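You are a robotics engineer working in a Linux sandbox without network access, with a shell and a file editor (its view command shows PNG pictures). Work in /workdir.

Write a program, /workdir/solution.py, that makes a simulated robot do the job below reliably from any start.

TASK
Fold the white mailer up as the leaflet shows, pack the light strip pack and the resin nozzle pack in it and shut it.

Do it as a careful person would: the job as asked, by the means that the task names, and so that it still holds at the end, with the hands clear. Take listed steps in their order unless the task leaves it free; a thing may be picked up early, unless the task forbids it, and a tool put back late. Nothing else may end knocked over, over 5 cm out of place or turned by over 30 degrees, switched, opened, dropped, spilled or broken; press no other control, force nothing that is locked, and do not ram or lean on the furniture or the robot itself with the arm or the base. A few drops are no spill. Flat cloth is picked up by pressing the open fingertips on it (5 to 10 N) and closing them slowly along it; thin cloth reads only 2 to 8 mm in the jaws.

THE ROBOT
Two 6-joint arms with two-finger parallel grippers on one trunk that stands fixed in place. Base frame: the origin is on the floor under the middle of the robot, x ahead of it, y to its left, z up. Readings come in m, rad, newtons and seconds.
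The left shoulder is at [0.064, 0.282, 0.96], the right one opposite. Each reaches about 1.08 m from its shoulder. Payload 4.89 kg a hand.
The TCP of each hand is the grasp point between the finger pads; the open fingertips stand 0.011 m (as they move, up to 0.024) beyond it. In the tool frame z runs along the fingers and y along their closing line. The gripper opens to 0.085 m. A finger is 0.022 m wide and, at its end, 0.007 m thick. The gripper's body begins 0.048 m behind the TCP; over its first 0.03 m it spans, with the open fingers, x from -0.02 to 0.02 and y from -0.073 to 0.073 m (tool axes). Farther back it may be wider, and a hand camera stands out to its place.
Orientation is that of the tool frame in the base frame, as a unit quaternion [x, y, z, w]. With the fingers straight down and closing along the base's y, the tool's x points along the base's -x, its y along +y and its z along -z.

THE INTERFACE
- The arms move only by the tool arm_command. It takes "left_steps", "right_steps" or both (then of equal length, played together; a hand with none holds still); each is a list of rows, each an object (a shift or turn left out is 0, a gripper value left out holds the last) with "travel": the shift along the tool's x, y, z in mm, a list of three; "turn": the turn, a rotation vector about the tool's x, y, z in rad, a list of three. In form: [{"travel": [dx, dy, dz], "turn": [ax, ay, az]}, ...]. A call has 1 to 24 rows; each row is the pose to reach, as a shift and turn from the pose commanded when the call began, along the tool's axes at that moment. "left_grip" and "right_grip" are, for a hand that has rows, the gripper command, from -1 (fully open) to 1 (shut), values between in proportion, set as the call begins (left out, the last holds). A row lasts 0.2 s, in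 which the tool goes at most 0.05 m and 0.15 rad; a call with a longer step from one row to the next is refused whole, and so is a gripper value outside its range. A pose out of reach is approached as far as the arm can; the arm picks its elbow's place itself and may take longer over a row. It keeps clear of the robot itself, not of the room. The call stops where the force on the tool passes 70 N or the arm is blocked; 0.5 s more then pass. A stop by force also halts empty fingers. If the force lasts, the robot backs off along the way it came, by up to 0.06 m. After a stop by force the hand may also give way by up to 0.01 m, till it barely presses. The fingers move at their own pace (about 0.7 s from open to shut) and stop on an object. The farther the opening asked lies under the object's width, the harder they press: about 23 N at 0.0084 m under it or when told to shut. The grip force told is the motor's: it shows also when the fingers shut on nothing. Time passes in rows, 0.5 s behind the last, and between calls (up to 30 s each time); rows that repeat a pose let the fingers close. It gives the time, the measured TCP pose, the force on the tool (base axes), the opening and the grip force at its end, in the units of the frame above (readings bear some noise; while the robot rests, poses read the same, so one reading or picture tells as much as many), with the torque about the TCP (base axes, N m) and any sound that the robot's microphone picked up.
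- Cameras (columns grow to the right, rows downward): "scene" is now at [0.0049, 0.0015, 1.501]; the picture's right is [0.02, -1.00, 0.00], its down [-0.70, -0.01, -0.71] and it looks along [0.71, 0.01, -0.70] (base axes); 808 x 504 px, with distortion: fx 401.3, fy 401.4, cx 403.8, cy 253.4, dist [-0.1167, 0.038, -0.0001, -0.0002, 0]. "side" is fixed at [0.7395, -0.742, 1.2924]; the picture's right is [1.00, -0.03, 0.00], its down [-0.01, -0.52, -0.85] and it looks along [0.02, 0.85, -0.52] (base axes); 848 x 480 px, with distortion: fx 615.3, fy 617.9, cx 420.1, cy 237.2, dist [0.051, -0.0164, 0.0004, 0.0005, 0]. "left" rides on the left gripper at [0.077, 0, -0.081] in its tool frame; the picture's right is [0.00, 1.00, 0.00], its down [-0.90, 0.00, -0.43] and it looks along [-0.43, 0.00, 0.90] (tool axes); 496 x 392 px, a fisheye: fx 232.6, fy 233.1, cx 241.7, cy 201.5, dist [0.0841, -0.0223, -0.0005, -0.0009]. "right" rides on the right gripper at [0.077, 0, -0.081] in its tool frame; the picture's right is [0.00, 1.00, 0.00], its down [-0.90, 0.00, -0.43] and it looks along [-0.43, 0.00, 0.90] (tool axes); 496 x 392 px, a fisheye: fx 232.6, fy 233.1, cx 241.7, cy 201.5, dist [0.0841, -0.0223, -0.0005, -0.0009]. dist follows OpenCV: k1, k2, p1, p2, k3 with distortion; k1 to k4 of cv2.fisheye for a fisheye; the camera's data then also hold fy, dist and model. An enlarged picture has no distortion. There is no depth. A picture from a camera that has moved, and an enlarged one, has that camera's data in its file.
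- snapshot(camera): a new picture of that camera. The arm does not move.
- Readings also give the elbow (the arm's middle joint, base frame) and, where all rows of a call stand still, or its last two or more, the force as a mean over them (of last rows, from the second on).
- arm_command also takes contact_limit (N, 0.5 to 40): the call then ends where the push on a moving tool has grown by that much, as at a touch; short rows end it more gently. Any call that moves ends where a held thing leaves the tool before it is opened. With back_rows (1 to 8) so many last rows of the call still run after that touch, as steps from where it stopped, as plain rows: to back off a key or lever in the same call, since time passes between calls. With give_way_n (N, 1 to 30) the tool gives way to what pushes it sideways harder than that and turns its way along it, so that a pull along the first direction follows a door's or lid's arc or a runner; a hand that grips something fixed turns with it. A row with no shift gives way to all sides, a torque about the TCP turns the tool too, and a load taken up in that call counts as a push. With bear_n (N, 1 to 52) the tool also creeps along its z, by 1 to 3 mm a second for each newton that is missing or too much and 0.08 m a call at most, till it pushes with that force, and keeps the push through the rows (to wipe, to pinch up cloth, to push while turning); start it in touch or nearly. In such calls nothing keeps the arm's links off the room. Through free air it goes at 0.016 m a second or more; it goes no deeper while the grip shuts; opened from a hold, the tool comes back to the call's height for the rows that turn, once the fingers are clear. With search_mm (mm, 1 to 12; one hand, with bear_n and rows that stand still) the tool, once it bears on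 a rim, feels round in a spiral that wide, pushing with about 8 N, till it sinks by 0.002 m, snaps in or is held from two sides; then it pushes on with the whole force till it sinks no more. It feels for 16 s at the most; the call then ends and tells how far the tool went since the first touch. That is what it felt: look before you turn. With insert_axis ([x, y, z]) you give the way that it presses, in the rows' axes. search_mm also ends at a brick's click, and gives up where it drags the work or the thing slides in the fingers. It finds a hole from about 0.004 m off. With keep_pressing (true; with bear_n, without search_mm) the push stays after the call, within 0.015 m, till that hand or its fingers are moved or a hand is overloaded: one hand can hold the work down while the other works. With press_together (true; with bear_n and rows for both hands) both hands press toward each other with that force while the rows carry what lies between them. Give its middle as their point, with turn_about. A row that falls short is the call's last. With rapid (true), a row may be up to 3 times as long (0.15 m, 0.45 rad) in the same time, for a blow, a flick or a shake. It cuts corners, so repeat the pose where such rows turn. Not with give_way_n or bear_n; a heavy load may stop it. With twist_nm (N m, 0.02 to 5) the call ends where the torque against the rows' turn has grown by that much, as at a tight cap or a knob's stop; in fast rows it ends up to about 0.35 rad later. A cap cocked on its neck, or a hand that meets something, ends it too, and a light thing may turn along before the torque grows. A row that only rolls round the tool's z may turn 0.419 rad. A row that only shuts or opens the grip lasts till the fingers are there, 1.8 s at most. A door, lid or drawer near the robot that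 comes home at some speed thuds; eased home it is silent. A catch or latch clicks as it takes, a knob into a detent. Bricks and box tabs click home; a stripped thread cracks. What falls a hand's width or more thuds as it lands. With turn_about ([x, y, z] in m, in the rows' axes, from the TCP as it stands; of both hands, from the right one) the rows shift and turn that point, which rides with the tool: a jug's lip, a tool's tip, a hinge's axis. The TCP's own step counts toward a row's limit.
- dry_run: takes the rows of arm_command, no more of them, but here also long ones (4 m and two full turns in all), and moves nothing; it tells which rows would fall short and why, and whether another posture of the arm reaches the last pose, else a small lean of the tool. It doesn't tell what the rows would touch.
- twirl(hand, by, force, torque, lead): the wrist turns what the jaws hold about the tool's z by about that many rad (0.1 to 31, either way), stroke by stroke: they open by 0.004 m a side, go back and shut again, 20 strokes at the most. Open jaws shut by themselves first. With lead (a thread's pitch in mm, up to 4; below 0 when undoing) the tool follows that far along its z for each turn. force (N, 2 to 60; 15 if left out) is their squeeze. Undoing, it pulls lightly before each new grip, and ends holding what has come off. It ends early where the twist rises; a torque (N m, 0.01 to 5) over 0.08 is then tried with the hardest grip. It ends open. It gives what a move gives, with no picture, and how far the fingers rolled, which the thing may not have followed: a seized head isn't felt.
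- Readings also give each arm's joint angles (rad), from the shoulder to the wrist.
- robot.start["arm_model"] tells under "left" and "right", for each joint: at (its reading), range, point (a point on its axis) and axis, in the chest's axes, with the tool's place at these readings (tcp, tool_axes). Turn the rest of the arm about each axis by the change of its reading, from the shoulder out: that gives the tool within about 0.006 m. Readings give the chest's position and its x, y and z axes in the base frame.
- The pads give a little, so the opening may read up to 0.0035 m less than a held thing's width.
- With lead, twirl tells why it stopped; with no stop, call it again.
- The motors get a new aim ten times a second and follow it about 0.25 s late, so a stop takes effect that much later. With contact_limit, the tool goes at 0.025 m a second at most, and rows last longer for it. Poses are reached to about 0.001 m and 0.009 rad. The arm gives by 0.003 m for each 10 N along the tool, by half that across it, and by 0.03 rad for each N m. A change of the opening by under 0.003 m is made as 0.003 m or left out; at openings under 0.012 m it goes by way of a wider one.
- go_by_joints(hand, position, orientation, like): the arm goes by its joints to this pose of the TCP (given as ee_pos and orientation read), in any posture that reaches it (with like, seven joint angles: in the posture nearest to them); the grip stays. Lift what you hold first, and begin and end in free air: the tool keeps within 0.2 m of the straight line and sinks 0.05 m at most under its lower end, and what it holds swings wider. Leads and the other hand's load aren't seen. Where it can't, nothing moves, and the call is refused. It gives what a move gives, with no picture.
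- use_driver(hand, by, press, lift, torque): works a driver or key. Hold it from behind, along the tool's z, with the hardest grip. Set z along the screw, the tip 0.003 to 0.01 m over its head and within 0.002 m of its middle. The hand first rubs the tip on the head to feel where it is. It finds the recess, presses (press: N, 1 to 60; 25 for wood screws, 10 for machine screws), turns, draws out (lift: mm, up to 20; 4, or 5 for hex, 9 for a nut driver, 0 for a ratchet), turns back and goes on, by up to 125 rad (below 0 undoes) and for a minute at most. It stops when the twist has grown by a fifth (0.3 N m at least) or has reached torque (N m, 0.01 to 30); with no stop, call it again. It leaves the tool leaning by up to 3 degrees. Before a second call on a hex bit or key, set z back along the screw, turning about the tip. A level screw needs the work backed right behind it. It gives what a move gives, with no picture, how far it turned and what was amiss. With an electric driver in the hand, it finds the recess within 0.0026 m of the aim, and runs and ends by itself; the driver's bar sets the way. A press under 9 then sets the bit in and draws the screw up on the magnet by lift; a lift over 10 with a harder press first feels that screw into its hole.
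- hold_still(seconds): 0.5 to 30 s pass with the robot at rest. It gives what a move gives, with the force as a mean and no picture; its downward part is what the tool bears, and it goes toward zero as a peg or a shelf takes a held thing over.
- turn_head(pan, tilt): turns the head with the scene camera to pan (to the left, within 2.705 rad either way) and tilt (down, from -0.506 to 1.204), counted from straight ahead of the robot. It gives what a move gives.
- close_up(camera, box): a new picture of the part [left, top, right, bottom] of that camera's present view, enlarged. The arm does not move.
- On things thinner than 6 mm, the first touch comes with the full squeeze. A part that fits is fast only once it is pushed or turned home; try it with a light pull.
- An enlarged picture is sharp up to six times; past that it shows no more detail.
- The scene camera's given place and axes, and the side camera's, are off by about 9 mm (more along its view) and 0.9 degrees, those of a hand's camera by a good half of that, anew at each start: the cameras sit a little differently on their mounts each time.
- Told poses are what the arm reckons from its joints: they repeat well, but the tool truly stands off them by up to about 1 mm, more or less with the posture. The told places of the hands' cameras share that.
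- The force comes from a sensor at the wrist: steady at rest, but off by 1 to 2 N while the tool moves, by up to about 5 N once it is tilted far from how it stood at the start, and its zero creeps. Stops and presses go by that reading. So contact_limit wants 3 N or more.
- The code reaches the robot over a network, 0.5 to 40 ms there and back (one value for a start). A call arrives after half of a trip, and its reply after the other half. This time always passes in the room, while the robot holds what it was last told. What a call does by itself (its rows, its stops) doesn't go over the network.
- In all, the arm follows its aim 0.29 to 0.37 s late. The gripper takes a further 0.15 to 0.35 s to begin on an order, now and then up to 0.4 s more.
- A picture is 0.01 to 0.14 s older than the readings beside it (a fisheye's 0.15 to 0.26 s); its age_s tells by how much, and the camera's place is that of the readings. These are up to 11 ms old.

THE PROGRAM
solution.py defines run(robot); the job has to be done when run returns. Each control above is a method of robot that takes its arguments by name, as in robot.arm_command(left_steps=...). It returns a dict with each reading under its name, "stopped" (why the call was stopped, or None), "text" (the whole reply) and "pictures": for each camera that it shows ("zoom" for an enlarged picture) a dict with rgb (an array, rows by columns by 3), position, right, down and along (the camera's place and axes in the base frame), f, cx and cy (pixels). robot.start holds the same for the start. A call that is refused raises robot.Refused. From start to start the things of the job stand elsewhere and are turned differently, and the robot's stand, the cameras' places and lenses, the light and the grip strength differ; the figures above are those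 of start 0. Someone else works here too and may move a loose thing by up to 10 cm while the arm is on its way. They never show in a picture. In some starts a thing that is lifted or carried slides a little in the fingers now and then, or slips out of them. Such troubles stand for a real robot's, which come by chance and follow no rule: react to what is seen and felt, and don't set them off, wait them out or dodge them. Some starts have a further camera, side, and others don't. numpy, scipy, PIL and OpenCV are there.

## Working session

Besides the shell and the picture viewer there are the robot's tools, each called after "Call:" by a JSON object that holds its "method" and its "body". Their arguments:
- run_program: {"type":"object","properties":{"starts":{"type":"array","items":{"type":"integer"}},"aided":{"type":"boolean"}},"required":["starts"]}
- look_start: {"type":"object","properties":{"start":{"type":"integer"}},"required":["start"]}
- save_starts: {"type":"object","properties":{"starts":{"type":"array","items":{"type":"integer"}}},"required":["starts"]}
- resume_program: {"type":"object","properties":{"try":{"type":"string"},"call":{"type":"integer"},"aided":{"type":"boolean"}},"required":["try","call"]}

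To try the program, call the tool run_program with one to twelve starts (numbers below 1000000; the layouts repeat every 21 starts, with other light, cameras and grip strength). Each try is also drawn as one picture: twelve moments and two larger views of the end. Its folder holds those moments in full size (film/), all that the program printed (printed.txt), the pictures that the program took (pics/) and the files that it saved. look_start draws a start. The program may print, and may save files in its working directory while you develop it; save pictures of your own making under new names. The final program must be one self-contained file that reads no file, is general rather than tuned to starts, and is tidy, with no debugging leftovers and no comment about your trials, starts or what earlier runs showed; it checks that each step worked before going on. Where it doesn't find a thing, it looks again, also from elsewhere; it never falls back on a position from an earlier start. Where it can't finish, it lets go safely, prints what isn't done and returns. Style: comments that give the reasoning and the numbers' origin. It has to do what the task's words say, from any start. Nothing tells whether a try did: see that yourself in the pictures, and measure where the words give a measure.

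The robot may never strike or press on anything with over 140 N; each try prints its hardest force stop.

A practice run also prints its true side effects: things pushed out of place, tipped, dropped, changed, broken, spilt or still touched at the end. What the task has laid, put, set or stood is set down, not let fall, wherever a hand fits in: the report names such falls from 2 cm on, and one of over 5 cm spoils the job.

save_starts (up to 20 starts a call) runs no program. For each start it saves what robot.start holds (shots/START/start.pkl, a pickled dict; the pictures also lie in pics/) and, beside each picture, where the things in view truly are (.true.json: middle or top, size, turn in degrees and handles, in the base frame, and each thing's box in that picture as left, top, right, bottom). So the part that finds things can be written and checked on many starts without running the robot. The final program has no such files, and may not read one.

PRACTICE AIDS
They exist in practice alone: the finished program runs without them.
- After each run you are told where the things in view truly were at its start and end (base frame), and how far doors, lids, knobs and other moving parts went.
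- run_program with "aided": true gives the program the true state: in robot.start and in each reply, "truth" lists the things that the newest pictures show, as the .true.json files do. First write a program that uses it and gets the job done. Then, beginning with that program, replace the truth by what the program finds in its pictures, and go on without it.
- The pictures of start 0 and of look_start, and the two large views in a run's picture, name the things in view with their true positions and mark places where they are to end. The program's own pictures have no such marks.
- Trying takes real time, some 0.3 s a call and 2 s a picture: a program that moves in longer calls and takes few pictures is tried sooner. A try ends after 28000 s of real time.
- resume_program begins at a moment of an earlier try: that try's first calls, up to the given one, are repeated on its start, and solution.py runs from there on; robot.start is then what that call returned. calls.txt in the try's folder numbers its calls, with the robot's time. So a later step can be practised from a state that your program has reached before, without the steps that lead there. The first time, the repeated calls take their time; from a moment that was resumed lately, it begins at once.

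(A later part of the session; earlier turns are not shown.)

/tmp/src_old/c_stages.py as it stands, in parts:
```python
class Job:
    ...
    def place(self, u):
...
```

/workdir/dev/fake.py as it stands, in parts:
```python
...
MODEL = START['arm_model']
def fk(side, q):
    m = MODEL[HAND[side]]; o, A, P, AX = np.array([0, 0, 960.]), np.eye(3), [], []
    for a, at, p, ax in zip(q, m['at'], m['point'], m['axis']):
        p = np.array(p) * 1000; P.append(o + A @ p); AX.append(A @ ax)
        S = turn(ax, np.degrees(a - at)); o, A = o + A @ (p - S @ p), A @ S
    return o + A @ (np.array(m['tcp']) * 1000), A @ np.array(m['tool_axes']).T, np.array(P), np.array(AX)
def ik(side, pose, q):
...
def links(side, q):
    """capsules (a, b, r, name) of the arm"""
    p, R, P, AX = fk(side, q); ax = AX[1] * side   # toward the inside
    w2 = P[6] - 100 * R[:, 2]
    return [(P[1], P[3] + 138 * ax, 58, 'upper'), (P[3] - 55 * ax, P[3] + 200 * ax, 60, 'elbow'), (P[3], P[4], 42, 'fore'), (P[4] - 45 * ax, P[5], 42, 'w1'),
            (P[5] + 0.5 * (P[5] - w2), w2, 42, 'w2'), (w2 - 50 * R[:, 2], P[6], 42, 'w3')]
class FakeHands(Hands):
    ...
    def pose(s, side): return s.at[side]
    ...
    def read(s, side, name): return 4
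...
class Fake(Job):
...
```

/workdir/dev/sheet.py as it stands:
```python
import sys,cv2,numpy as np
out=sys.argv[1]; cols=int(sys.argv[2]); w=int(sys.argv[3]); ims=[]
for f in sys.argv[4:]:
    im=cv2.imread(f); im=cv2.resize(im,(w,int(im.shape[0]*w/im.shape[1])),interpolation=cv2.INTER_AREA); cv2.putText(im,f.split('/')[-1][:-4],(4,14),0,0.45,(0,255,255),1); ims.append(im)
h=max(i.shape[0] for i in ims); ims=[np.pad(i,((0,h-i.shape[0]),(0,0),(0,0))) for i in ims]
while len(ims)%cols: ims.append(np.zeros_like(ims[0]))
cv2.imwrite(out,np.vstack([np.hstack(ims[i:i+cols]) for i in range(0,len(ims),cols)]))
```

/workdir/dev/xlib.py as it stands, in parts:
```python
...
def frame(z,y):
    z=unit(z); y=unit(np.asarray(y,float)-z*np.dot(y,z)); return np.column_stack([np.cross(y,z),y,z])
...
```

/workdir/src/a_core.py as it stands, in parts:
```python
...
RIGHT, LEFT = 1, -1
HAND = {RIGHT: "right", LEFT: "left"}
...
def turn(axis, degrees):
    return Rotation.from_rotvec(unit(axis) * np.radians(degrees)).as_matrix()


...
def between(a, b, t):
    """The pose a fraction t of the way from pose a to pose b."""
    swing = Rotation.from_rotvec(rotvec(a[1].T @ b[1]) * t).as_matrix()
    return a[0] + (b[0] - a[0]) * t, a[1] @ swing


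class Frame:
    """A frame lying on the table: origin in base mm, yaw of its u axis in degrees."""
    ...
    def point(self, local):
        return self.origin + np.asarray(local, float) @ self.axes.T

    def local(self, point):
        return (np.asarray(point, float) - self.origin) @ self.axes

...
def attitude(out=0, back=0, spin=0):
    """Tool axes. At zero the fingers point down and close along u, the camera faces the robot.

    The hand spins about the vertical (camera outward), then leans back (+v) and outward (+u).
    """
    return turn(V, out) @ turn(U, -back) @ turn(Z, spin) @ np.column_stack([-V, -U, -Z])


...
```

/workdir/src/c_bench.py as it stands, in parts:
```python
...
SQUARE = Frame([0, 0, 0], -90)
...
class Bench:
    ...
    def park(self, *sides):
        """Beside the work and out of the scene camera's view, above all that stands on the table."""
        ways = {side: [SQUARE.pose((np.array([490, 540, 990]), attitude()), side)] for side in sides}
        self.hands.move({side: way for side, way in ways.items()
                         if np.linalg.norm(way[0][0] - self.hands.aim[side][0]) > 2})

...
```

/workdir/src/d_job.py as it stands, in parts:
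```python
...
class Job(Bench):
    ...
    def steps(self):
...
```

```bash
cd /workdir && cat >> dev/fake.py <<'E'
def box_dist(X, lo, hi):
    d = np.maximum(np.array(lo) - X, X - np.array(hi))
    return np.linalg.norm(np.maximum(d, 0), axis=-1) + np.minimum(d.max(-1), 0)
def room_dist(X, f, m):
    return {'counter': box_dist(X, (-2000, -3000, 0), (f + 130, m - 866, 865)), 'table': box_dist(X, (f, m - 680, 690), (f + 700, m + 900, 730)),
            'bottle': box_dist(X, (f - 263, m - 1020, 865), (f - 197, m - 954, 1060)), 'polish': box_dist(X, (f + 60, m + 330, 730), (f + 330, m + 600, 805)),
            'leaflet': box_dist(X, (f + 480, m - 470, 730), (f + 700, m + 600, 1030))}
def solve(side, pose, q=None):
    if q is not None:
        q2, e = ik(side, pose, q)
        return q2, e
    q = np.array(MODEL[HAND[side]]['at']); a = fk(side, q)[:2]
    for t in np.linspace(0, 1, 15): q, e = ik(side, between(a, pose, t), q)
    return q, e
def check(rec, yaw, f, m, every=2):
    """per tag: worst reach miss, room clearance, arm-arm clearance. yaw: the room's turn in the robot's frame"""
    W = turn(Z, yaw); q = {s: None for s in HAND}; out = {}; last = {}; caps = {}
    for r in rec[::every]:
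        o = out.setdefault(r[0], {'miss': (0,), 'room': (1e9,), 'arms': (1e9,), 'j': []})
        for s in HAND:
            if s in last and np.allclose(last[s][0], r[1][s][0]) and np.allclose(last[s][1], r[1][s][1]): continue
            last[s] = r[1][s]
            q[s], e = solve(s, (W @ r[1][s][0], W @ r[1][s][1]), q[s])
            o['miss'] = max(o['miss'], (round(float(e)), HAND[s][0], round(float(np.degrees(q[s][3]))), round(float(np.degrees(q[s][6])))))
            o['j'].append((s, q[s]))
            L = links(s, q[s]); X = np.vstack([np.linspace(a, b, 10) for a, b, _, _ in L]) @ W; R = np.repeat([l[2] for l in L], 10); N = np.repeat([l[3] for l in L], 10)
            caps[s] = X, R, N
            for k, d in room_dist(X, f, m).items():
                i = (d - R).argmin(); o['room'] = min(o['room'], (round(float((d - R)[i])), HAND[s][0], k, str(N[i])))
        (A, RA, NA), (B, RB, NB) = caps[RIGHT], caps[LEFT]
        D = np.linalg.norm(A[:, None] - B, axis=2) - RA[:, None] - RB; i, j = np.unravel_index(D.argmin(), D.shape)
        o['arms'] = min(o['arms'], (round(float(D[i, j])), str(NA[i]), str(NB[j])))
    return out
def report(out, room=40, arms=25):
    for k, o in out.items():
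        el = [np.degrees(q[3]) for s, q in o['j']] or [90]
        t = [f"MISS {o['miss']}" * (o['miss'][0] > 1), f"room {o['room']}" * (o['room'][0] < room), f"arms {o['arms']}" * (o['arms'][0] < arms), f'elbow {min(el):.0f}' * int(min(el) < 25), f'elbow {max(el):.0f}' * int(max(el) > 150)]
        if any(t): print('  ', k, ' '.join(x for x in t if x))
E
cat > /tmp/t2.py <<'E'
exec(open('/workdir/dev/fake.py').read())
yaw, f, m = map(float, sys.argv[1:4]); dy = float(sys.argv[4])
class T: front, left, right, back = f, m, m - 680, f + 466
job = Fake(T); H = job.hands
job.box = Frame([f + 22, m - 238, 730], -90); job.pack = Frame([f + 100, m - 600, 730], -90)
def bring_to(x, y, slack): job.box = Frame([x, y + dy, 730], -90)
job.bring_to = bring_to
for s in HAND: H.at[s] = SQUARE.pose((np.array([490, 540, 990]), attitude()), s)
H.aim = dict(H.at)
for n, fn in job.steps()[1:]: fn()
report(check(H.rec, yaw, f, m))
E
(echo std 590 287; python3 /tmp/t2.py 0 590 287 0; echo std 690 137;  python3 /tmp/t2.py 0 690 137 0) > /tmp/o1 & (echo 45 dy0; python3 /tmp/t2.py 45 640 337 0 ) > /tmp/o2 & (echo 45 dy-120; python3 /tmp/t2.py 45 640 337 -120 ) > /tmp/o3 & (echo 45 dy-220; python3 /tmp/t2.py 45 640 337 -220 ) > /tmp/o4 ; wait; cat /tmp/o1 /tmp/o2 /tmp/o3 /tmp/o4; nproc
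```

```text
std 590 287
   side_wall/roll_side/travel elbow 151
std 690 137
   end_walls/back_wall elbow 16
   wings/hold_tuck/feel_to elbow 23
45 dy0
   end_walls/press_base/travel MISS (908, 'r', 123, 19) elbow 2
   end_walls/press_base MISS (890, 'r', 121, 16)
   end_walls/front_wall/reach_under MISS (186, 'l', 163, -107) arms (1, 'w3', 'elbow') elbow 164
   end_walls/front_wall MISS (165, 'l', 164, -103) arms (-61, 'w3', 'elbow') elbow 164
   end_walls/front_wall/overbend MISS (116, 'l', 164, -50) arms (-92, 'w3', 'elbow') elbow 164
   end_walls/hold_flap/hold elbow 155
   end_walls/let_go MISS (896, 'r', 132, 14)
   end_walls/back_wall/travel MISS (1060, 'r', 2, -6) room (-35, 'r', 'counter', 'w1') elbow 2
   end_walls/back_wall MISS (589, 'r', 2, 175) elbow 2
   end_walls/back_wall/overbend MISS (575, 'r', 2, 175) elbow 2
   ears/hold_flap/hold MISS (564, 'r', 2, 96) room (32, 'r', 'table', 'w2') elbow 2
   ears/ear/travel MISS (546, 'r', 2, 175) room (26, 'r', 'table', 'w2') elbow 2 elbow 164
   ears/ear MISS (492, 'r', 2, 175) elbow 2 elbow 164
   ears/let_go MISS (541, 'r', 2, 95) elbow 2
   side_wall/hold/approach MISS (575, 'r', 2, 104) elbow 2 elbow 153
   side_wall/hold/feel_to MISS (525, 'r', 2, 104) elbow 2 elbow 152
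   side_wall/hold MISS (478, 'r', 2, 104) elbow 2
   side_wall/raise_side/reach_under MISS (346, 'r', 2, 175) elbow 2 elbow 164
   side_wall/raise_side MISS (313, 'r', 2, 175) elbow 2 elbow 164
   side_wall/roll_side/travel MISS (235, 'r', 2, 175) elbow 2 elbow 163
   side_wall/roll_side MISS (477, 'r', 2, 175) elbow 2 elbow 164
   side_wall/lock MISS (503, 'r', 2, 175) elbow 2 elbow 164
   side_wall/lock/bear MISS (60, 'l', 164, -18) elbow 164
   side_wall/lock/let_go MISS (555, 'r', 2, 100) elbow 2 elbow 152
   side_wall/lock/square_walls MISS (549, 'r', 2, 175) elbow 2
   side_wall/lock/lid_back MISS (604, 'r', 2, 175) elbow 2
   side_wall/lock/unclamp MISS (590, 'r', 2, 175) elbow 2 elbow 164
   pack_in/pick/travel MISS (557, 'r', 2, 175) elbow 2
   pack_in/pick MISS (528, 'r', 2, 175) elbow 2
   pack_in/pick/carry MISS (513, 'r', 2, 175) elbow 2
   pack_in/carry MISS (603, 'r', 2, 175) elbow 2
   pack_in/feel_to MISS (602, 'r', 2, 175) elbow 2
   pack_in/set_down MISS (611, 'r', 2, 175) elbow 2
   pack_in MISS (591, 'r', 2, 175) elbow 2
   pack_in/nudge/approach MISS (614, 'r', 2, 175) elbow 2
   pack_in/nudge MISS (604, 'r', 2, 175) elbow 2
   wings/hold_tuck/approach MISS (739, 'r', 2, 106) room (29, 'r', 'counter', 'w1') elbow 2
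   wings/hold_tuck/feel_to MISS (732, 'r', 2, 105) elbow 2
   wings/hold_tuck MISS (697, 'r', 2, 105) elbow 2
   wings/wing/travel MISS (581, 'r', 2, 175) room (39, 'r', 'table', 'w2') elbow 2
   wings/wing MISS (535, 'r', 2, 175) room (27, 'r', 'table', 'w2') elbow 2 elbow 164
   wings/let_go MISS (737, 'r', 2, 105) elbow 2
   close/approach/travel MISS (638, 'r', 2, 96) elbow 2
   close MISS (612, 'r', 2, 96) elbow 2
   close/bend_tuck/hold_tuck MISS (735, 'r', 2, 104) elbow 2
   close/bend_tuck MISS (695, 'r', 2, 105) arms (-8, 'w1', 'upper') elbow 2
   close/bend_tuck/open_jaws MISS (632, 'r', 2, 103) elbow 2
   close/tuck_in/travel MISS (732, 'r', 2, 104) elbow 2
   close/tuck_in MISS (719, 'r', 2, 105) elbow 2
   close/let_go MISS (553, 'r', 2, 107) elbow 2
   close/park MISS (572, 'r', 2, 106) room (-78, 'r', 'counter', 'w1') elbow 2
45 dy-120
   end_walls/press_base/travel MISS (888, 'r', 128, 8) elbow 2
   end_walls/press_base MISS (878, 'r', 126, 9)
   end_walls/front_wall/reach_under MISS (360, 'l', 164, -37) arms (-47, 'w3', 'elbow') elbow 164
   end_walls/front_wall MISS (494, 'l', 164, 45) room (11, 'l', 'table', 'elbow') elbow 164
   end_walls/front_wall/overbend MISS (98, 'l', 164, 7) elbow 164
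   end_walls/hold_flap/hold MISS (443, 'l', 164, -132) room (11, 'l', 'table', 'elbow') arms (16, 'elbow', 'elbow') elbow 164
   end_walls/let_go MISS (888, 'r', 136, 7)
   end_walls/back_wall/travel MISS (1057, 'r', 2, -9) room (-52, 'r', 'counter', 'w1') elbow 2
   end_walls/back_wall MISS (575, 'r', 2, 164) room (-36, 'r', 'counter', 'w1') elbow 2
   end_walls/back_wall/overbend MISS (558, 'r', 2, 175) elbow 2
   ears/hold_flap/hold MISS (551, 'r', 2, 89) room (12, 'r', 'table', 'w2') elbow 2
   ears/ear/travel MISS (540, 'r', 2, 170) room (-19, 'r', 'counter', 'w1') elbow 2 elbow 164
   ears/ear MISS (469, 'r', 2, 175) room (4, 'r', 'counter', 'w1') elbow 2 elbow 164
   ears/let_go MISS (530, 'r', 2, 87) elbow 2
   side_wall/hold/approach MISS (553, 'r', 2, 96) elbow 2 elbow 153
   side_wall/hold/feel_to MISS (501, 'r', 2, 96) elbow 2
   side_wall/hold MISS (451, 'r', 2, 97) elbow 2
   side_wall/raise_side/reach_under MISS (298, 'r', 2, 175) room (19, 'r', 'counter', 'w1') elbow 2 elbow 164
   side_wall/raise_side MISS (395, 'l', 164, -130) room (11, 'l', 'table', 'elbow') arms (2, 'elbow', 'elbow') elbow 2 elbow 164
   side_wall/roll_side/travel MISS (462, 'l', 164, -130) room (-24, 'r', 'counter', 'w1') elbow 2 elbow 164
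   side_wall/roll_side MISS (360, 'r', 2, 175) room (-17, 'r', 'counter', 'w1') elbow 2 elbow 164
   side_wall/lock MISS (384, 'r', 2, 175) elbow 2 elbow 160
   side_wall/lock/bear elbow 158
   side_wall/lock/let_go MISS (529, 'r', 2, 96) room (25, 'r', 'table', 'w2') elbow 2
   side_wall/lock/square_walls MISS (473, 'r', 2, 175) room (15, 'r', 'table', 'w2') elbow 2
   side_wall/lock/lid_back MISS (542, 'r', 2, 175) room (16, 'r', 'counter', 'w1') elbow 2
   side_wall/lock/unclamp MISS (519, 'r', 2, 175) room (34, 'r', 'table', 'w2') elbow 2 elbow 159
   pack_in/pick/travel MISS (557, 'r', 2, 175) room (30, 'r', 'table', 'w2') elbow 2
   pack_in/pick MISS (528, 'r', 2, 175) elbow 2
   pack_in/pick/carry MISS (513, 'r', 2, 175) elbow 2
   pack_in/carry MISS (568, 'r', 2, 175) room (37, 'r', 'table', 'w2') elbow 2
   pack_in/feel_to MISS (567, 'r', 2, 175) elbow 2
   pack_in/set_down MISS (576, 'r', 2, 175) elbow 2
   pack_in MISS (562, 'r', 2, 175) room (28, 'r', 'table', 'w2') elbow 2
   pack_in/nudge/approach MISS (579, 'r', 2, 175) room (27, 'r', 'table', 'w2') elbow 2
   pack_in/nudge MISS (571, 'r', 2, 175) room (21, 'r', 'table', 'w2') elbow 2
   wings/hold_tuck/approach MISS (716, 'r', 2, 99) room (-63, 'r', 'counter', 'w1') elbow 2
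   wings/hold_tuck/feel_to MISS (708, 'r', 2, 98) elbow 2
   wings/hold_tuck MISS (672, 'r', 2, 98) elbow 2
   wings/wing/travel MISS (569, 'r', 2, 170) room (-38, 'r', 'counter', 'w1') elbow 2
   wings/wing MISS (528, 'r', 2, 169) room (-63, 'r', 'counter', 'w1') elbow 2 elbow 164
   wings/let_go MISS (714, 'r', 2, 99) room (34, 'r', 'table', 'w2') elbow 2
   close/approach/travel MISS (601, 'r', 2, 89) room (23, 'r', 'table', 'w2') elbow 2
   close MISS (589, 'r', 2, 88) elbow 2
   close/bend_tuck/hold_tuck MISS (712, 'r', 2, 98) elbow 2
   close/bend_tuck MISS (667, 'r', 2, 99) elbow 2
   close/bend_tuck/open_jaws MISS (543, 'r', 2, 98) elbow 2
   close/tuck_in/travel MISS (709, 'r', 2, 98) room (32, 'r', 'table', 'w2') elbow 2
   close/tuck_in MISS (693, 'r', 2, 99) elbow 2
   close/let_go MISS (525, 'r', 2, 100) elbow 2
   close/park MISS (551, 'r', 2, 100) room (-82, 'r', 'counter', 'w1') elbow 2
45 dy-220
   end_walls/press_base/travel MISS (902, 'r', 2, 4) elbow 2
   end_walls/press_base MISS (871, 'r', 130, 3)
   end_walls/front_wall/reach_under MISS (4, 'l', 164, 52) elbow 164
   end_walls/front_wall MISS (94, 'l', 164, 31) arms (-24, 'w2', 'elbow') elbow 164
   end_walls/front_wall/overbend elbow 160
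   end_walls/hold_flap/hold MISS (52, 'l', 154, -71) arms (-7, 'w2', 'elbow') elbow 164
   end_walls/let_go MISS (885, 'r', 138, 0)
   end_walls/back_wall/travel MISS (1059, 'r', 2, -11) room (-102, 'r', 'counter', 'w1') elbow 2
   end_walls/back_wall MISS (587, 'r', 2, 157) room (-100, 'r', 'counter', 'w1') elbow 2
   end_walls/back_wall/overbend MISS (559, 'r', 2, 167) room (-35, 'r', 'counter', 'w1') elbow 2
   ears/hold_flap/hold MISS (542, 'r', 2, 82) room (-62, 'r', 'counter', 'w1') elbow 2
   ears/ear/travel MISS (547, 'r', 2, 162) room (-95, 'r', 'counter', 'w1') elbow 2 elbow 164
   ears/ear MISS (469, 'r', 2, 169) room (-73, 'r', 'counter', 'w1') elbow 2 elbow 164
   ears/let_go MISS (526, 'r', 2, 81) room (-11, 'r', 'counter', 'w1') elbow 2
   side_wall/hold/approach MISS (539, 'r', 2, 82) room (3, 'r', 'counter', 'w1') elbow 2
   side_wall/hold/feel_to MISS (488, 'r', 2, 90) elbow 2
   side_wall/hold MISS (437, 'r', 2, 90) elbow 2
   side_wall/raise_side/reach_under MISS (294, 'r', 2, 175) room (-27, 'r', 'counter', 'w1') arms (-3, 'upper', 'elbow') elbow 2 elbow 164
   side_wall/raise_side MISS (478, 'l', 164, -137) room (11, 'l', 'table', 'elbow') arms (0, 'upper', 'elbow') elbow 2 elbow 164
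   side_wall/roll_side/travel MISS (554, 'l', 164, -122) room (-109, 'r', 'counter', 'w1') elbow 2 elbow 164
   side_wall/roll_side MISS (275, 'r', 2, 175) room (-96, 'r', 'counter', 'w1') elbow 2 elbow 164
   side_wall/lock MISS (295, 'r', 2, 175) elbow 2
   side_wall/lock/let_go MISS (517, 'r', 2, 90) room (-19, 'r', 'counter', 'w1') elbow 2
   side_wall/lock/square_walls MISS (452, 'r', 2, 96) room (-17, 'r', 'counter', 'w1') elbow 2
   side_wall/lock/lid_back MISS (511, 'r', 2, 175) room (-39, 'r', 'counter', 'w1') elbow 2
   side_wall/lock/unclamp MISS (466, 'r', 2, 175) room (13, 'r', 'table', 'w2') elbow 2
   pack_in/pick/travel MISS (557, 'r', 2, 175) room (20, 'r', 'table', 'w2') elbow 2
   pack_in/pick MISS (528, 'r', 2, 175) elbow 2
   pack_in/pick/carry MISS (513, 'r', 2, 175) elbow 2
   pack_in/carry MISS (533, 'r', 2, 175) room (-25, 'r', 'counter', 'w1') elbow 2
   pack_in/feel_to MISS (546, 'r', 2, 175) elbow 2
   pack_in/set_down MISS (555, 'r', 2, 175) elbow 2
   pack_in MISS (520, 'r', 2, 175) room (3, 'r', 'counter', 'w1') elbow 2
   pack_in/nudge/approach MISS (539, 'r', 2, 175) room (4, 'r', 'counter', 'w1') elbow 2
   pack_in/nudge MISS (542, 'r', 2, 175) room (-29, 'r', 'counter', 'w1') elbow 2
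   wings/hold_tuck/approach MISS (702, 'r', 2, 93) room (-137, 'r', 'counter', 'w1') elbow 2
   wings/hold_tuck/feel_to MISS (694, 'r', 2, 93) elbow 2
   wings/hold_tuck MISS (658, 'r', 2, 93) elbow 2
   wings/wing/travel MISS (565, 'r', 2, 164) room (-105, 'r', 'counter', 'w1') elbow 2
   wings/wing MISS (535, 'r', 2, 160) room (-137, 'r', 'counter', 'w1') elbow 2 elbow 154
   wings/let_go MISS (701, 'r', 2, 93) room (19, 'r', 'table', 'w2') elbow 2
   close/approach/travel MISS (588, 'r', 2, 83) room (13, 'r', 'counter', 'w1') elbow 2
   close MISS (578, 'r', 2, 82) room (9, 'r', 'counter', 'w1') elbow 2
   close/bend_tuck/hold_tuck MISS (698, 'r', 2, 93) room (34, 'r', 'table', 'w2') elbow 2
   close/bend_tuck MISS (651, 'r', 2, 93) room (29, 'r', 'table', 'w2') elbow 2
   close/bend_tuck/open_jaws MISS (484, 'r', 2, 93) elbow 2
   close/tuck_in/travel MISS (687, 'r', 2, 92) room (23, 'r', 'table', 'w2') elbow 2
   close/tuck_in MISS (677, 'r', 2, 94) room (35, 'r', 'table', 'w2') elbow 2
   close/let_go MISS (510, 'r', 2, 94) elbow 2
   close/park MISS (546, 'r', 2, 94) room (-103, 'r', 'counter', 'w1') elbow 2
2
```

```bash
cd /workdir && cat > dev/plan.py <<'E'
exec(open('/workdir/dev/fake.py').read())
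def arm_points(side, p, R):
    """analytic, usual posture. p (...,3), R (...,3,3) in the robot's frame."""
    B = np.array([60, -420 * side, 960.]); z = R[..., 2]
    W2 = p - 242 * z; d = W2 - B; rho = np.hypot(d[..., 0], d[..., 1])
    pan = np.arctan2(d[..., 1], d[..., 0]) - side * np.arcsin(np.minimum(127 / rho, 1))
    r = np.stack([np.cos(pan), np.sin(pan), 0 * pan], -1); n = np.stack([-np.sin(pan), np.cos(pan), 0 * pan], -1)
    a5 = np.cross(z, n); s5 = np.linalg.norm(a5, axis=-1, keepdims=True); a5 = a5 / s5
    W1i = W2 - 100 * a5; W1 = W1i - 127 * side * n
    a, h = ((W1 - B) * r).sum(-1), (W1 - B)[..., 2]; D = np.hypot(a, h)
    el = np.arctan2(h, a) + np.arccos(np.clip((423.5 ** 2 + D ** 2 - 392 ** 2) / (2 * 423.5 * D), -1, 1))
    E = B + 423.5 * (np.cos(el)[..., None] * r + np.sin(el)[..., None] * Z)
    x = R[..., 0]; q7 = np.degrees(np.arctan2((np.cross(-a5, x) * z).sum(-1), (-a5 * x).sum(-1)))
    ax = side * n
    caps = [(B + 138 * ax, E + 138 * ax, 56), (E - 55 * ax, E + 200 * ax, 60), (E, W1, 42), (W1 - 45 * ax, W1i, 42), (W1i + 0.5 * (W1i - W2), W2, 42), (W2 - 50 * z, p - 90 * z, 42)]
    t = np.linspace(0, 1, 6)[:, None]
    X = np.concatenate([u[..., None, :] + (v - u)[..., None, :] * t for u, v, _ in caps], -2)
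    return dict(D=D, rho=rho, q7=q7, s5=s5[..., 0], X=X, el=np.degrees(el))
RAD = np.repeat([56, 60, 42, 42, 42, 42], 6); NAME = np.repeat(['upper', 'elbow', 'fore', 'w1', 'w2', 'w3'], 6)
def local_rec(rec):
    """poses in the box frame; a hand that has not moved in this part is left out"""
    used = set(); P = {s: [] for s in HAND}
    for r in rec:
        used |= set(r[5])
        for s in HAND:
            p = r[3].local(r[1][s][0]); ok = s in used and np.hypot(p[0], p[1]) < 300 and p[2] < 290
            P[s].append((p, r[3].axes.T @ r[1][s][1], ok))
    return {s: tuple(np.array(c) for c in zip(*P[s])) for s in HAND}
def margins(L, place, yaw, f, m, every=3, head=False):
    F = Frame([*place[:2], 730], -90 + place[2]); W = turn(Z, yaw); out = {}; A = {}
    for s in HAND:
        p, R, ok = (c[::every] for c in L[s])
        if not ok.any(): continue
        a = arm_points(s, F.point(p) @ W.T, W @ F.axes @ R); A[s] = a, ok; h = HAND[s][0]
        out[h + '-far'] = 812 - a['D'][ok].max(); out[h + '-near'] = min(a['D'][ok].min() - 135, a['rho'][ok].min() - 140)
        out[h + '-roll'] = 3 * (172 - np.abs(a['q7'][ok]).max()); out[h + '-sing'] = 300 * (a['s5'][ok].min() - 0.15)
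        X = a['X'][ok] @ W
        for k, d in room_dist(X, f, m).items(): out[h + '-' + k] = (d - RAD).min() - (0 if k == 'table' else 15)
    if len(A) == 2:
        ok = A[RIGHT][1] & A[LEFT][1]
        if ok.any(): out['arms'] = (np.linalg.norm(A[RIGHT][0]['X'][ok][:, :, None] - A[LEFT][0]['X'][ok][:, None], axis=-1) - RAD[:, None] - RAD).min()
    return out
def worst(o, n=3): return ' '.join(f'{k}={v:.0f}' for k, v in sorted(o.items(), key=lambda kv: kv[1])[:n])
E
cat > /tmp/t3.py <<'E'
exec(open('/workdir/dev/plan.py').read())
f, m = 640, 337
class T: front, left, right, back = f, m, m - 680, f + 466
job = Fake(T); H = job.hands
job.box = Frame([f + 22, m - 238, 730], -90); job.pack = Frame([f + 100, m - 600, 730], -90)
job.bring_to = lambda *a: None
for s in HAND: H.at[s] = SQUARE.pose((np.array([490, 540, 990]), attitude()), s)
H.aim = dict(H.at)
R = {}
for n, fn in job.steps()[1:]:
    k = len(H.rec); fn(); R[n] = H.rec[k:]
    job.park(*HAND)
e = R['fold the front and back walls']; tags = [r[0] for r in e]
first = lambda rec, key: next(i for i, r in enumerate(rec) if key in r[0])
last = lambda rec, key: max(i for i, r in enumerate(rec) if key in r[0])
parts = {'crease': e[:first(e, 'press_base')], 'front': e[first(e, 'press_base'):first(e, 'hold_flap')], 'back': e[first(e, 'hold_flap'):]}
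for s in ('right', 'left'):
    parts['ears ' + s] = R[f'fold the {s} ears']; w = R[f'fold and lock the {s} wall']
    parts['raise ' + s] = w[:first(w, 'roll_side')]; parts['lock ' + s] = w[:first(w, 'raise_side')] + w[first(w, 'roll_side'):]
    parts['wings ' + s] = R[f"fold the lid's {s} wing"]
parts['pack'] = [r for r in R['pack the resin nozzle pack'] if 'pick' not in r[0]]; parts['close'] = R['shut the lid']
L = {k: local_rec(v) for k, v in parts.items()}
M = np.diag([-1., 1, 1])
for k in ('crease', 'front', 'back', 'pack', 'close'):
    L[k + ' mirrored'] = {-s: (p @ M, M @ R @ np.diag([1., -1, 1]), ok) for s, (p, R, ok) in L[k].items()}
pickle.dump(L, open('/tmp/L.pkl', 'wb'))
q = np.array(MODEL['right']['at']); p, Rr, P, AX = fk(RIGHT, q); a = arm_points(RIGHT, p, Rr); print(a['X'][12], P[3], a['X'][17], P[4], a['q7'], np.degrees(q[6]))
for k in L:
    print('%-16s' % k, '| std590:', worst(margins(L[k], (612, 49, 0), 0, 590, 287), 2), '| std690:', worst(margins(L[k], (712, -101, 0), 0, 690, 137), 2))
E
python3 /tmp/t3.py
cat > /tmp/t4.py <<'E'
exec(open('/workdir/dev/plan.py').read())
L = pickle.load(open('/tmp/L.pkl', 'rb')); f, m = 640, 337
for k in L:
    edge = k.split()[0] in ('crease', 'front', 'raise')
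    places = [(f + 22, y, 0) for y in range(-260, 120, 20)] if edge else [(x, y, w) for x in (f + 22, f + 50, f + 80) for y in range(-280, 60, 40) for w in range(-90, 46, 15)]
    res = sorted(((min(o.values()), pl, worst(o)) for pl in places for o in [margins(L[k], pl, 45, f, m, 5)]), reverse=True)
    print('%-16s' % k, res[0][1:], '\n' + ' ' * 16, res[3][1:])
E
time python3 /tmp/t4.py
```

```text
[ 183.02803763 -433.45743235 1365.01265347] [ 182.8 -427.9 1366.8] [ 545.69807878 -473.12812563 1221.6227049 ] [ 544.3 -471.8 1221.7] -6.2195697912928845 -6.909871009277728
crease           | std590: l-table=74 r-table=108 | std690: l-far=46 l-table=74
front            | std590: arms=59 r-table=71 | std690: arms=59 r-table=71
back             | std590: r-table=51 r-counter=66 | std690: r-far=3 r-table=51
ears right       | std590: r-table=49 l-table=73 | std690: r-table=49 l-table=73
raise right      | std590: r-table=49 l-table=74 | std690: r-table=49 l-table=74
lock right       | std590: r-counter=17 r-table=44 | std690: r-table=44 r-counter=52
wings right      | std590: r-counter=72 r-sing=82 | std690: l-far=0 r-far=72
ears left        | std590: l-table=49 r-table=73 | std690: l-table=49 r-table=73
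raise left       | std590: l-table=57 r-table=74 | std690: l-table=57 r-table=74
lock left        | std590: l-table=46 arms=64 | std690: l-table=46 arms=64
wings left       | std590: l-sing=82 r-far=116 | std690: l-sing=82 l-far=85
pack             | std590: r-table=71 r-counter=147 | std690: r-table=71 r-counter=170
close            | std590: arms=65 r-table=80 | std690: arms=65 r-far=108
crease mirrored  | std590: r-table=74 l-table=108 | std690: r-table=74 l-table=108
front mirrored   | std590: arms=59 l-table=71 | std690: l-far=44 arms=59
back mirrored    | std590: l-table=51 l-polish=69 | std690: l-far=-5 l-polish=40
pack mirrored    | std590: l-table=71 l-near=236 | std690: l-table=71 l-far=117
close mirrored   | std590: arms=65 l-table=94 | std690: l-far=13 arms=65
crease           ((662, 60, 0), 'l-table=74 arms=83 r-far=95') 
                 ((662, 0, 0), 'l-table=74 arms=103 r-far=113')
front            ((662, -260, 0), 'r-far=-48 r-counter=15 arms=49') 
                 ((662, -200, 0), 'r-far=-53 l-near=-14 r-counter=17')
back             ((662, -120, -90), 'r-counter=2 r-far=5 arms=23') 
                 ((662, -40, -75), 'r-far=-21 r-counter=8 arms=40')
ears right       ((662, 40, -30), 'r-far=21 r-counter=34 r-table=49') 
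                 ((662, 0, -45), 'r-counter=9 arms=30 r-table=56')
raise right      ((662, 100, 0), 'r-table=57 l-near=68 l-table=74') 
                 ((662, 40, 0), 'r-counter=53 r-table=57 l-table=74')
lock right       ((662, 0, -30), 'arms=33 r-counter=51 r-far=69') 
                 ((690, -80, -45), 'arms=26 r-counter=60 r-far=65')
wings right      ((690, -80, -90), 'arms=47 l-roll=59 r-counter=71') 
                 ((690, -120, -90), 'r-counter=35 l-roll=70 arms=78')
ears left        ((690, -80, -30), 'l-table=49 l-near=53 r-far=59') 
                 ((662, -160, -30), 'l-table=49 r-bottle=58 l-near=67')
raise left       ((662, -260, 0), 'r-far=-4 l-near=9 r-bottle=38') 
                 ((662, -200, 0), 'l-near=-55 r-far=-5 r-bottle=50')
lock left        ((690, -200, -60), 'l-table=44 r-far=47 arms=62') 
                 ((662, -120, -45), 'l-table=44 r-far=51 arms=62')
wings left       ((662, -200, -75), 'r-far=-36 l-leaflet=-33 l-far=-22') 
                 ((662, -240, -75), 'l-far=-45 r-far=-33 l-leaflet=-33')
pack             ((662, -120, 0), 'r-far=30 r-bottle=54 r-table=71') 
                 ((662, -200, -30), 'r-far=24 r-bottle=52 r-table=71')
close            ((662, -280, -75), 'r-far=-38 arms=-1 r-sing=22') 
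                 ((662, -200, -75), 'r-far=-42 arms=4 r-sing=11')
crease mirrored  ((662, -200, 0), 'r-far=-100 l-near=35 r-bottle=73') 
                 ((662, -240, 0), 'r-far=-101 r-bottle=58 r-counter=68')
front mirrored   ((662, -140, 0), 'l-near=13 r-far=13 r-counter=22') 
                 ((662, -180, 0), 'r-counter=-11 r-far=12 r-bottle=49')
back mirrored    ((662, -120, -15), 'r-far=39 r-bottle=46 l-table=51') 
                 ((662, 0, -15), 'r-far=28 l-table=51 l-leaflet=62')
pack mirrored    ((662, 0, -45), 'l-table=72 l-near=89 l-sing=248') 
                 ((662, -120, -45), 'l-table=72 l-near=180 l-sing=251')
close mirrored   ((662, -160, -60), 'arms=67 l-table=69 r-counter=80') 
                 ((690, -120, -45), 'arms=67 r-bottle=72 l-table=76')
real	0m5.924s
user	0m6.091s
sys	0m0.028s
```

```bash
cd /workdir && ls runs/059_start20/pics | tr '\n' ' '; python3 - <<'E'
import pickle,glob
for s in list(range(21))+[41,62,83]:
    try: d=pickle.load(open(f'shots/{s}/start.pkl','rb'))
    except Exception as e: print(s,'-'); continue
    print(s, d['head pan, tilt'], d['left_ee_pos'], d['right_ee_pos'], d['chest position'], list(d['pictures']))
E
```

```text
000_left.json 000_left.png 000_right.json 000_right.png 000_scene.json 000_scene.png 000_side.json 000_side.png 002_scene.json 002_scene.png 003_zoom.json 003_zoom.png 005_scene.json 005_scene.png 006_zoom.json 006_zoom.png 008_scene.json 008_scene.png 009_zoom.json 009_zoom.png 010_zoom.json 010_zoom.png 013_scene.json 013_scene.png 014_zoom.json 014_zoom.png 016_scene.json 016_scene.png 017_zoom.json 017_zoom.png 019_scene.json 019_scene.png 020_zoom.json 020_zoom.png 021_zoom.json 021_zoom.png 024_scene.json 024_scene.png 025_zoom.json 025_zoom.png 027_scene.json 027_scene.png 028_zoom.json 028_zoom.png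 030_scene.json 030_scene.png 031_zoom.json 031_zoom.png 032_zoom.json 032_zoom.png 0 [0.017, 0.775] [0.6843, 0.3066, 1.0524] [0.6585, -0.358, 0.9795] [0.0, -0.0001, 0.96] ['scene', 'right', 'left', 'side']
1 [-0.286, 0.74] [0.5498, 0.1088, 1.0588] [0.599, -0.4209, 1.0007] [0.0, -0.0, 0.9599] ['scene', 'right', 'left', 'side']
2 [-0.25, 0.777] [0.6622, 0.146, 1.0183] [0.5576, -0.3211, 1.0124] [-0.0, -0.0001, 0.9599] ['scene', 'right', 'left', 'side']
3 [-0.19, 0.744] [0.5411, 0.1464, 1.0251] [0.4973, -0.4081, 0.9963] [0.0, -0.0001, 0.96] ['scene', 'right', 'left', 'side']
4 [-0.124, 0.747] [0.5946, 0.1241, 0.9761] [0.6376, -0.4577, 1.0408] [0.0001, -0.0001, 0.9602] ['scene', 'right', 'left', 'side']
5 [-0.063, 0.801] [0.5867, 0.1713, 0.985] [0.5103, -0.3632, 1.0654] [0.0002, 0.0001, 0.9599] ['scene', 'right', 'left', 'side']
6 [-0.178, 0.754] [0.6421, 0.0769, 1.0069] [0.5182, -0.3458, 1.0528] [0.0001, 0.0001, 0.9601] ['scene', 'right', 'left', 'side']
7 [-0.211, 0.775] [0.5467, 0.1245, 1.0155] [0.5587, -0.3617, 0.9656] [0.0, 0.0001, 0.96] ['scene', 'right', 'left', 'side']
8 [-0.068, 0.784] [0.6315, 0.1798, 0.9836] [0.6673, -0.3196, 0.9872] [0.0, 0.0001, 0.96] ['scene', 'right', 'left', 'side']
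9 [0.059, 0.806] [0.6235, 0.2335, 1.0442] [0.7066, -0.2909, 1.02] [0.0, -0.0001, 0.96] ['scene', 'right', 'left', 'side']
10 [-0.117, 0.764] [0.6167, 0.2013, 1.0145] [0.4657, -0.7424, 1.0336] [-0.0, 0.0001, 0.96] ['scene', 'right', 'left', 'side']
11 [-0.04, 0.744] [0.684, 0.2163, 0.9992] [0.6738, -0.3677, 1.0249] [0.0, 0.0001, 0.96] ['scene', 'right', 'left', 'side']
12 [-0.117, 0.768] [0.549, 0.1126, 1.0616] [0.687, -0.3675, 1.0387] [-0.0, 0.0002, 0.9599] ['scene', 'right', 'left', 'side']
13 [-0.122, 0.775] [0.5906, 0.2222, 0.9638] [0.5438, -0.2545, 0.9906] [0.0, 0.0002, 0.96] ['scene', 'right', 'left', 'side']
14 [-0.138, 0.747] [0.5433, 0.1389, 1.0705] [0.615, -0.4227, 1.0466] [-0.0001, -0.0002, 0.9601] ['scene', 'right', 'left', 'side']
15 [-0.288, 0.775] [0.5927, 0.1104, 1.0202] [0.5715, -0.3583, 1.0064] [0.0001, 0.0, 0.9599] ['scene', 'right', 'left', 'side']
16 [-0.188, 0.785] [0.6631, 0.2353, 0.9728] [0.5767, -0.3423, 1.002] [-0.0, -0.0002, 0.9598] ['scene', 'right', 'left', 'side']
17 [-0.105, 0.789] [0.5386, 0.1548, 1.0697] [0.6837, -0.3506, 1.0671] [-0.0001, -0.0001, 0.9599] ['scene', 'right', 'left', 'side']
18 [-0.07, 0.787] [0.5497, 0.1089, 1.0471] [0.6686, -0.4264, 1.0461] [-0.0002, -0.0, 0.9602] ['scene', 'right', 'left', 'side']
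19 [-0.283, 0.75] [0.5603, 0.0291, 1.0437] [0.4994, -0.3826, 1.003] [0.0001, -0.0001, 0.9601] ['scene', 'right', 'left', 'side']
20 [0.667, 0.782] [0.3642, 0.528, 1.0483] [0.4733, 0.0297, 1.071] [-0.0, 0.0001, 0.9599] ['scene', 'right', 'left', 'side']
41 [0.496, 0.822] [0.421, 0.4915, 1.033] [0.5563, 0.0675, 1.0228] [0.0001, -0.0001, 0.96] ['scene', 'right', 'left', 'side']
62 [0.684, 0.799] [0.4931, 0.5613, 1.0712] [0.5592, 0.0355, 1.0311] [-0.0002, 0.0001, 0.9601] ['scene', 'right', 'left', 'side']
83 [0.641, 0.789] [0.4475, 0.5256, 0.9885] [0.5501, 0.106, 0.9643] [-0.0003, -0.0001, 0.96] ['scene', 'right', 'left', 'side']
```

```bash
cd /workdir && python3 - <<'E'
import json
for s in (20,41,62,83):
    T=json.load(open(f'shots/{s}/pics/000_scene.true.json'))
    T=T if isinstance(T,list) else T.get('things',T)
    print(s,[(t['name'],t.get('centre'),t.get('yaw')) for t in T if t['name'] in('white mailer','water bottle','light strip pack','resin nozzle pack','duster')])
E
python3 dev/sheet.py /tmp/a.png 2 808 runs/059_start20/pics/005_scene.png runs/059_start20/pics/013_scene.png runs/059_start20/pics/030_scene.png shots/41/pics/000_side.png
```

```text
20 [('white mailer', [0.562, 0.62, 0.731], 3.0), ('light strip pack', [0.7, 0.292, 0.738], -156.0), ('resin nozzle pack', [0.764, 0.414, 0.738], -177.0), ('water bottle', [0.75, -0.17, 0.976], -135.0)]
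41 [('white mailer', [0.562, 0.62, 0.731], 3.0), ('light strip pack', [0.7, 0.292, 0.738], -156.0), ('resin nozzle pack', [0.764, 0.414, 0.738], -177.0), ('water bottle', [0.75, -0.17, 0.976], -135.0)]
62 [('white mailer', [0.562, 0.62, 0.731], 3.0), ('light strip pack', [0.7, 0.292, 0.738], -156.0), ('resin nozzle pack', [0.764, 0.414, 0.738], -177.0), ('water bottle', [0.75, -0.17, 0.976], -135.0)]
83 [('white mailer', [0.562, 0.62, 0.731], 3.0), ('light strip pack', [0.7, 0.292, 0.738], -156.0), ('resin nozzle pack', [0.764, 0.414, 0.738], -177.0), ('water bottle', [0.75, -0.17, 0.976], -135.0)]
```

View /tmp/a.png

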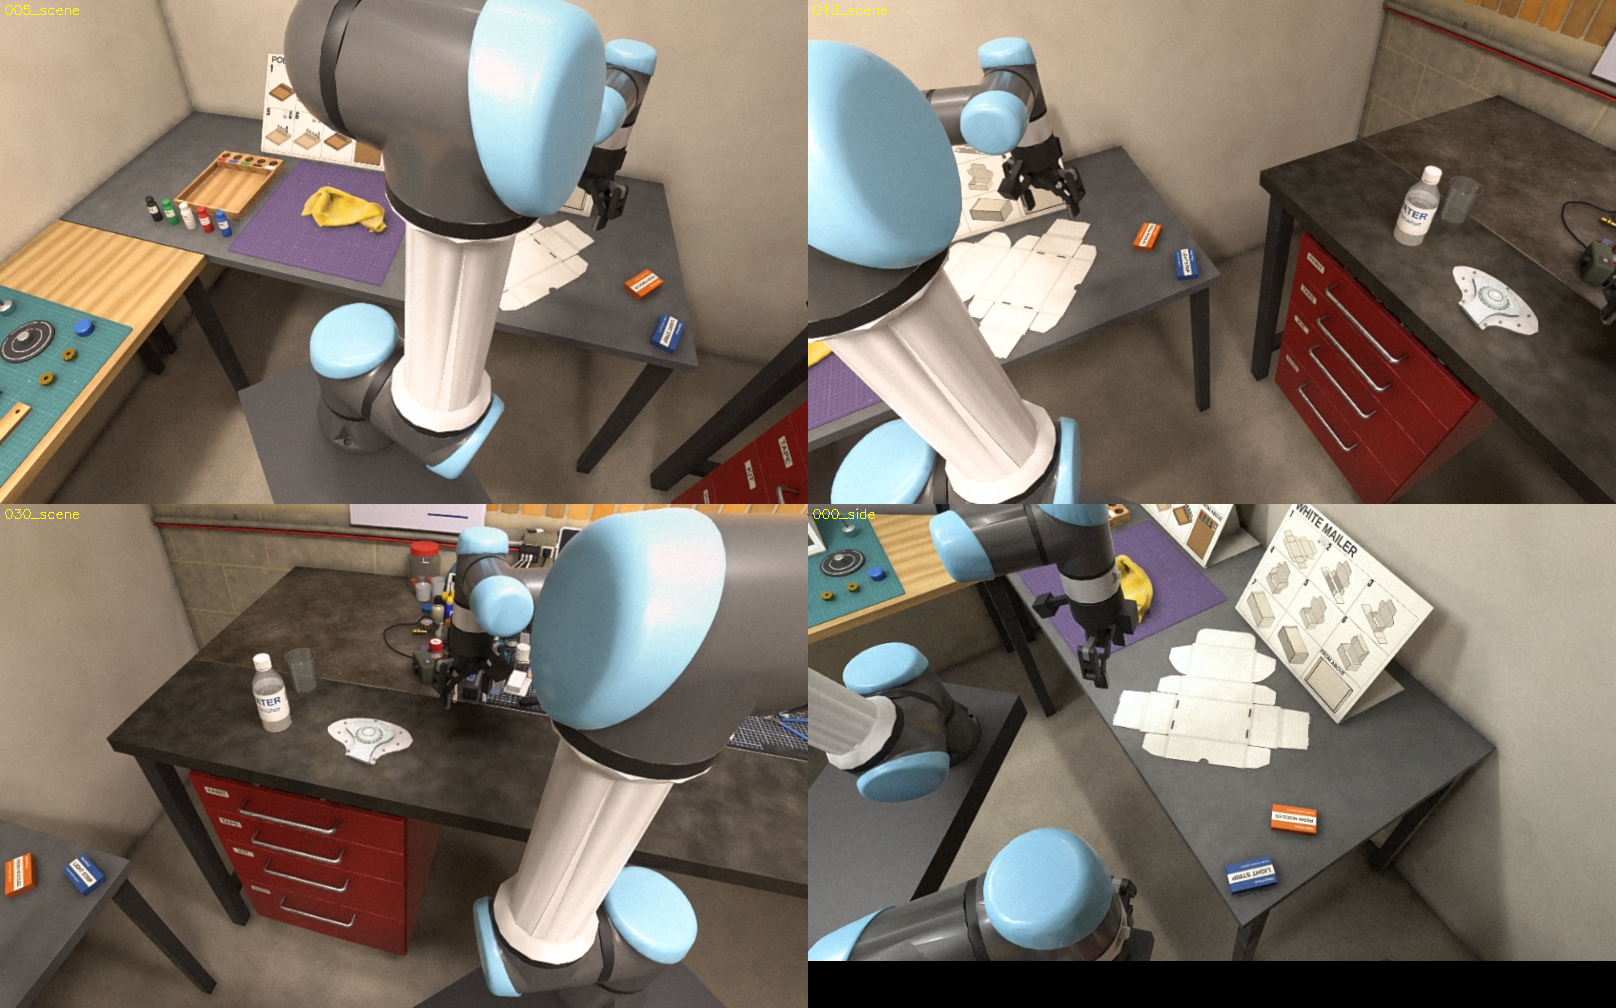

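```bash
cd /workdir && python3 - <<'E'
import json,cv2,numpy as np
c=json.load(open('runs/059_start20/pics/005_scene.json'))
K=np.array([[c['f'],0,c['cx']],[0,c.get('fy',c['f']),c['cy']],[0,0,1]]);A=np.column_stack([c['right'],c['down'],c['along']])
for px in ((240,392),(272,503),(490,498),(310,362)):
    n=cv2.undistortPoints(np.array([[px]],float),K,np.array(c['dist']))[0,0]; d=A@[*n,1]; p=np.array(c['position'])
    print(px,(p+d*(0.797-p[2])/d[2]).round(3))
E
cat >> dev/plan.py <<'E'
_margins = margins
def margins(L, place, yaw, f, m, every=3):
    out = _margins(L, place, yaw, f, m, every); F = Frame([*place[:2], 730], -90 + place[2]); W = turn(Z, yaw)
    for s in HAND:
        p, R, ok = (c[::every] for c in L[s])
        if not ok.any(): continue
        X = arm_points(s, F.point(p[ok]) @ W.T, W @ F.axes @ R[ok])['X']; h = HAND[s][0]
        out[h + '-plate'] = (box_dist(X[:, 12:], (-300, -580, 750), (200, 580, 797)) - RAD[12:]).min() - 10
        own = np.concatenate([X[:, :5], np.broadcast_to(np.array([60, -420 * s, 960.]), X[:, :1].shape), (X[:, :1] + [60, -420 * s, 960.]) / 2, np.broadcast_to(np.array([60, -420 * s, 860.]), X[:, :1].shape)], 1)
        out[h + '-self'] = (np.linalg.norm(X[:, 18:, None] - own[:, None], axis=-1) - 42 - 62).min() - 10
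    return out
def cross(L): return {-s: v for s, v in L.items()}
def support(place, pts, f, m):
    P = Frame([*place[:2], 730], -90 + place[2]).point([(u, v, 0) for u, v in pts])
    return min(P[:, 0].min() - f, P[:, 1].min() - (m - 680))
def overhang(place, pt, f):
    return f - Frame([*place[:2], 730], -90 + place[2]).point((*pt, 0))[0]
E
cat > /tmp/t4.py <<'E'
exec(open('/workdir/dev/plan.py').read())
L = pickle.load(open('/tmp/L.pkl', 'rb')); f, m = 640, 337
PRESS = {'crease': [(-40, 90), (0, 54)], 'front': [(2, 25), (62, 25)], 'back': [(-182, 12), (0, 0)], 'ears right': [(-182, 12), (0, 0)], 'raise right': [(-46, -3), (0, 0)], 'lock right': [(-46, -3), (85, 0), (-85, 0)],
         'wings right': [(-20, 54), (0, 0)], 'pack': [(60, 0), (-60, 0)], 'close': [(-88, 0), (60, 0)]}
UNDER = {'crease': (35, -85), 'front': (35, -85), 'raise right': (178, -50)}
for k in L:
    base = k.replace(' mirrored', '').replace('left', 'right'); sg = -1 if k != base else 1
    pts = [(sg * u, v) for u, v in PRESS[base]]
    places = [(x, y, w) for x in (f + 22, f + 45, f + 70, f + 100) for y in range(-280, 100, 30) for w in (range(-90, 91, 15) if base not in ('crease', 'front') else (0,))]
    places = [p for p in places if support(p, pts, f, m) >= 18 and (base not in UNDER or overhang(p, (sg * UNDER[base][0], UNDER[base][1]), f) >= 27)]
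    for name, LL in (('', L[k]), ('crossed', cross(L[k]))):
        res = sorted(((min(o.values()), pl, worst(o)) for pl in places for o in [margins(LL, pl, 45, f, m, 6)]), reverse=True)
        if res[0][0] > -70: print('%-24s' % (k + ' ' + name), *res[0][1:], ' n>10:', sum(r[0] > 10 for r in res))
E
time python3 /tmp/t4.py
```

```text
(240, 392) [-0.108  0.54   0.797]
(272, 503) [-0.116  0.341  0.797]
(490, 498) [0.166 0.194 0.797]
(310, 362) [0.021 0.539 0.797]
crease                   (685, -40, 0) l-table=74 r-plate=85 r-table=93  n>10: 15
front                    (662, -250, 0) r-far=-65 l-plate=1 r-counter=14  n>10: 0
front crossed            (662, -250, 0) arms=-53 r-far=-4 r-plate=37  n>10: 0
back                     (662, -100, -90) r-far=9 r-counter=17 arms=39  n>10: 0
ears right               (710, 20, -45) r-counter=26 arms=31 r-far=34  n>10: 8
raise right              (740, -100, -45) l-table=74 r-plate=80 r-table=99  n>10: 105
raise right crossed      (662, -250, 0) l-counter=-57 arms=-56 r-far=-27  n>10: 0
lock right               (710, -40, -30) r-far=19 r-counter=19 arms=38  n>10: 7
lock right crossed       (685, -130, 15) arms=-67 r-far=-56 l-counter=-41  n>10: 0
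wings right              (662, 80, -30) r-far=40 r-counter=43 r-plate=53  n>10: 23
wings right crossed      (685, -250, 90) r-far=-53 l-leaflet=-52 l-far=-50  n>10: 0
ears left                (740, -160, -30) r-far=3 l-leaflet=28 l-table=49  n>10: 0
ears left crossed        (740, -190, 90) r-plate=42 arms=44 r-counter=49  n>10: 10
raise left               (662, -250, 0) l-plate=-51 l-self=-30 r-far=1  n>10: 0
raise left crossed       (685, -280, 30) l-roll=12 arms=14 r-plate=26  n>10: 2
lock left                (740, -280, -60) r-far=2 l-table=40 l-leaflet=57  n>10: 0
lock left crossed        (740, -100, 60) arms=-29 l-roll=-19 r-plate=-13  n>10: 0
wings left               (662, -250, -60) r-far=-43 l-leaflet=9 l-far=33  n>10: 0
wings left crossed       (740, -160, 90) l-roll=2 r-counter=14 r-plate=16  n>10: 0
pack                     (662, -100, 0) r-far=24 r-bottle=25 r-counter=71  n>10: 2
pack crossed             (662, -70, 0) l-table=77 l-self=95 l-counter=115  n>10: 264
close crossed            (740, -220, 60) arms=-43 l-roll=-17 l-far=-3  n>10: 0
crease mirrored crossed  (662, -280, 0) arms=20 r-plate=33 l-far=68  n>10: 2
front mirrored           (662, -160, 0) r-counter=5 l-self=13 l-near=34  n>10: 0
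front mirrored crossed   (662, -280, 0) arms=-68 r-far=-68 l-counter=39  n>10: 0
back mirrored            (710, -130, -15) r-far=-7 l-leaflet=15 r-bottle=36  n>10: 0
back mirrored crossed    (662, -190, 90) r-plate=-34 arms=-33 l-far=-26  n>10: 0
pack mirrored            (740, 50, -30) l-table=77 l-self=83 l-near=132  n>10: 213
pack mirrored crossed    (685, -250, 15) r-far=31 r-counter=76 r-table=77  n>10: 4
close mirrored           (685, -70, -15) r-far=36 r-bottle=36 l-self=44  n>10: 20
real	0m19.935s
user	0m20.059s
sys	0m0.036s
```

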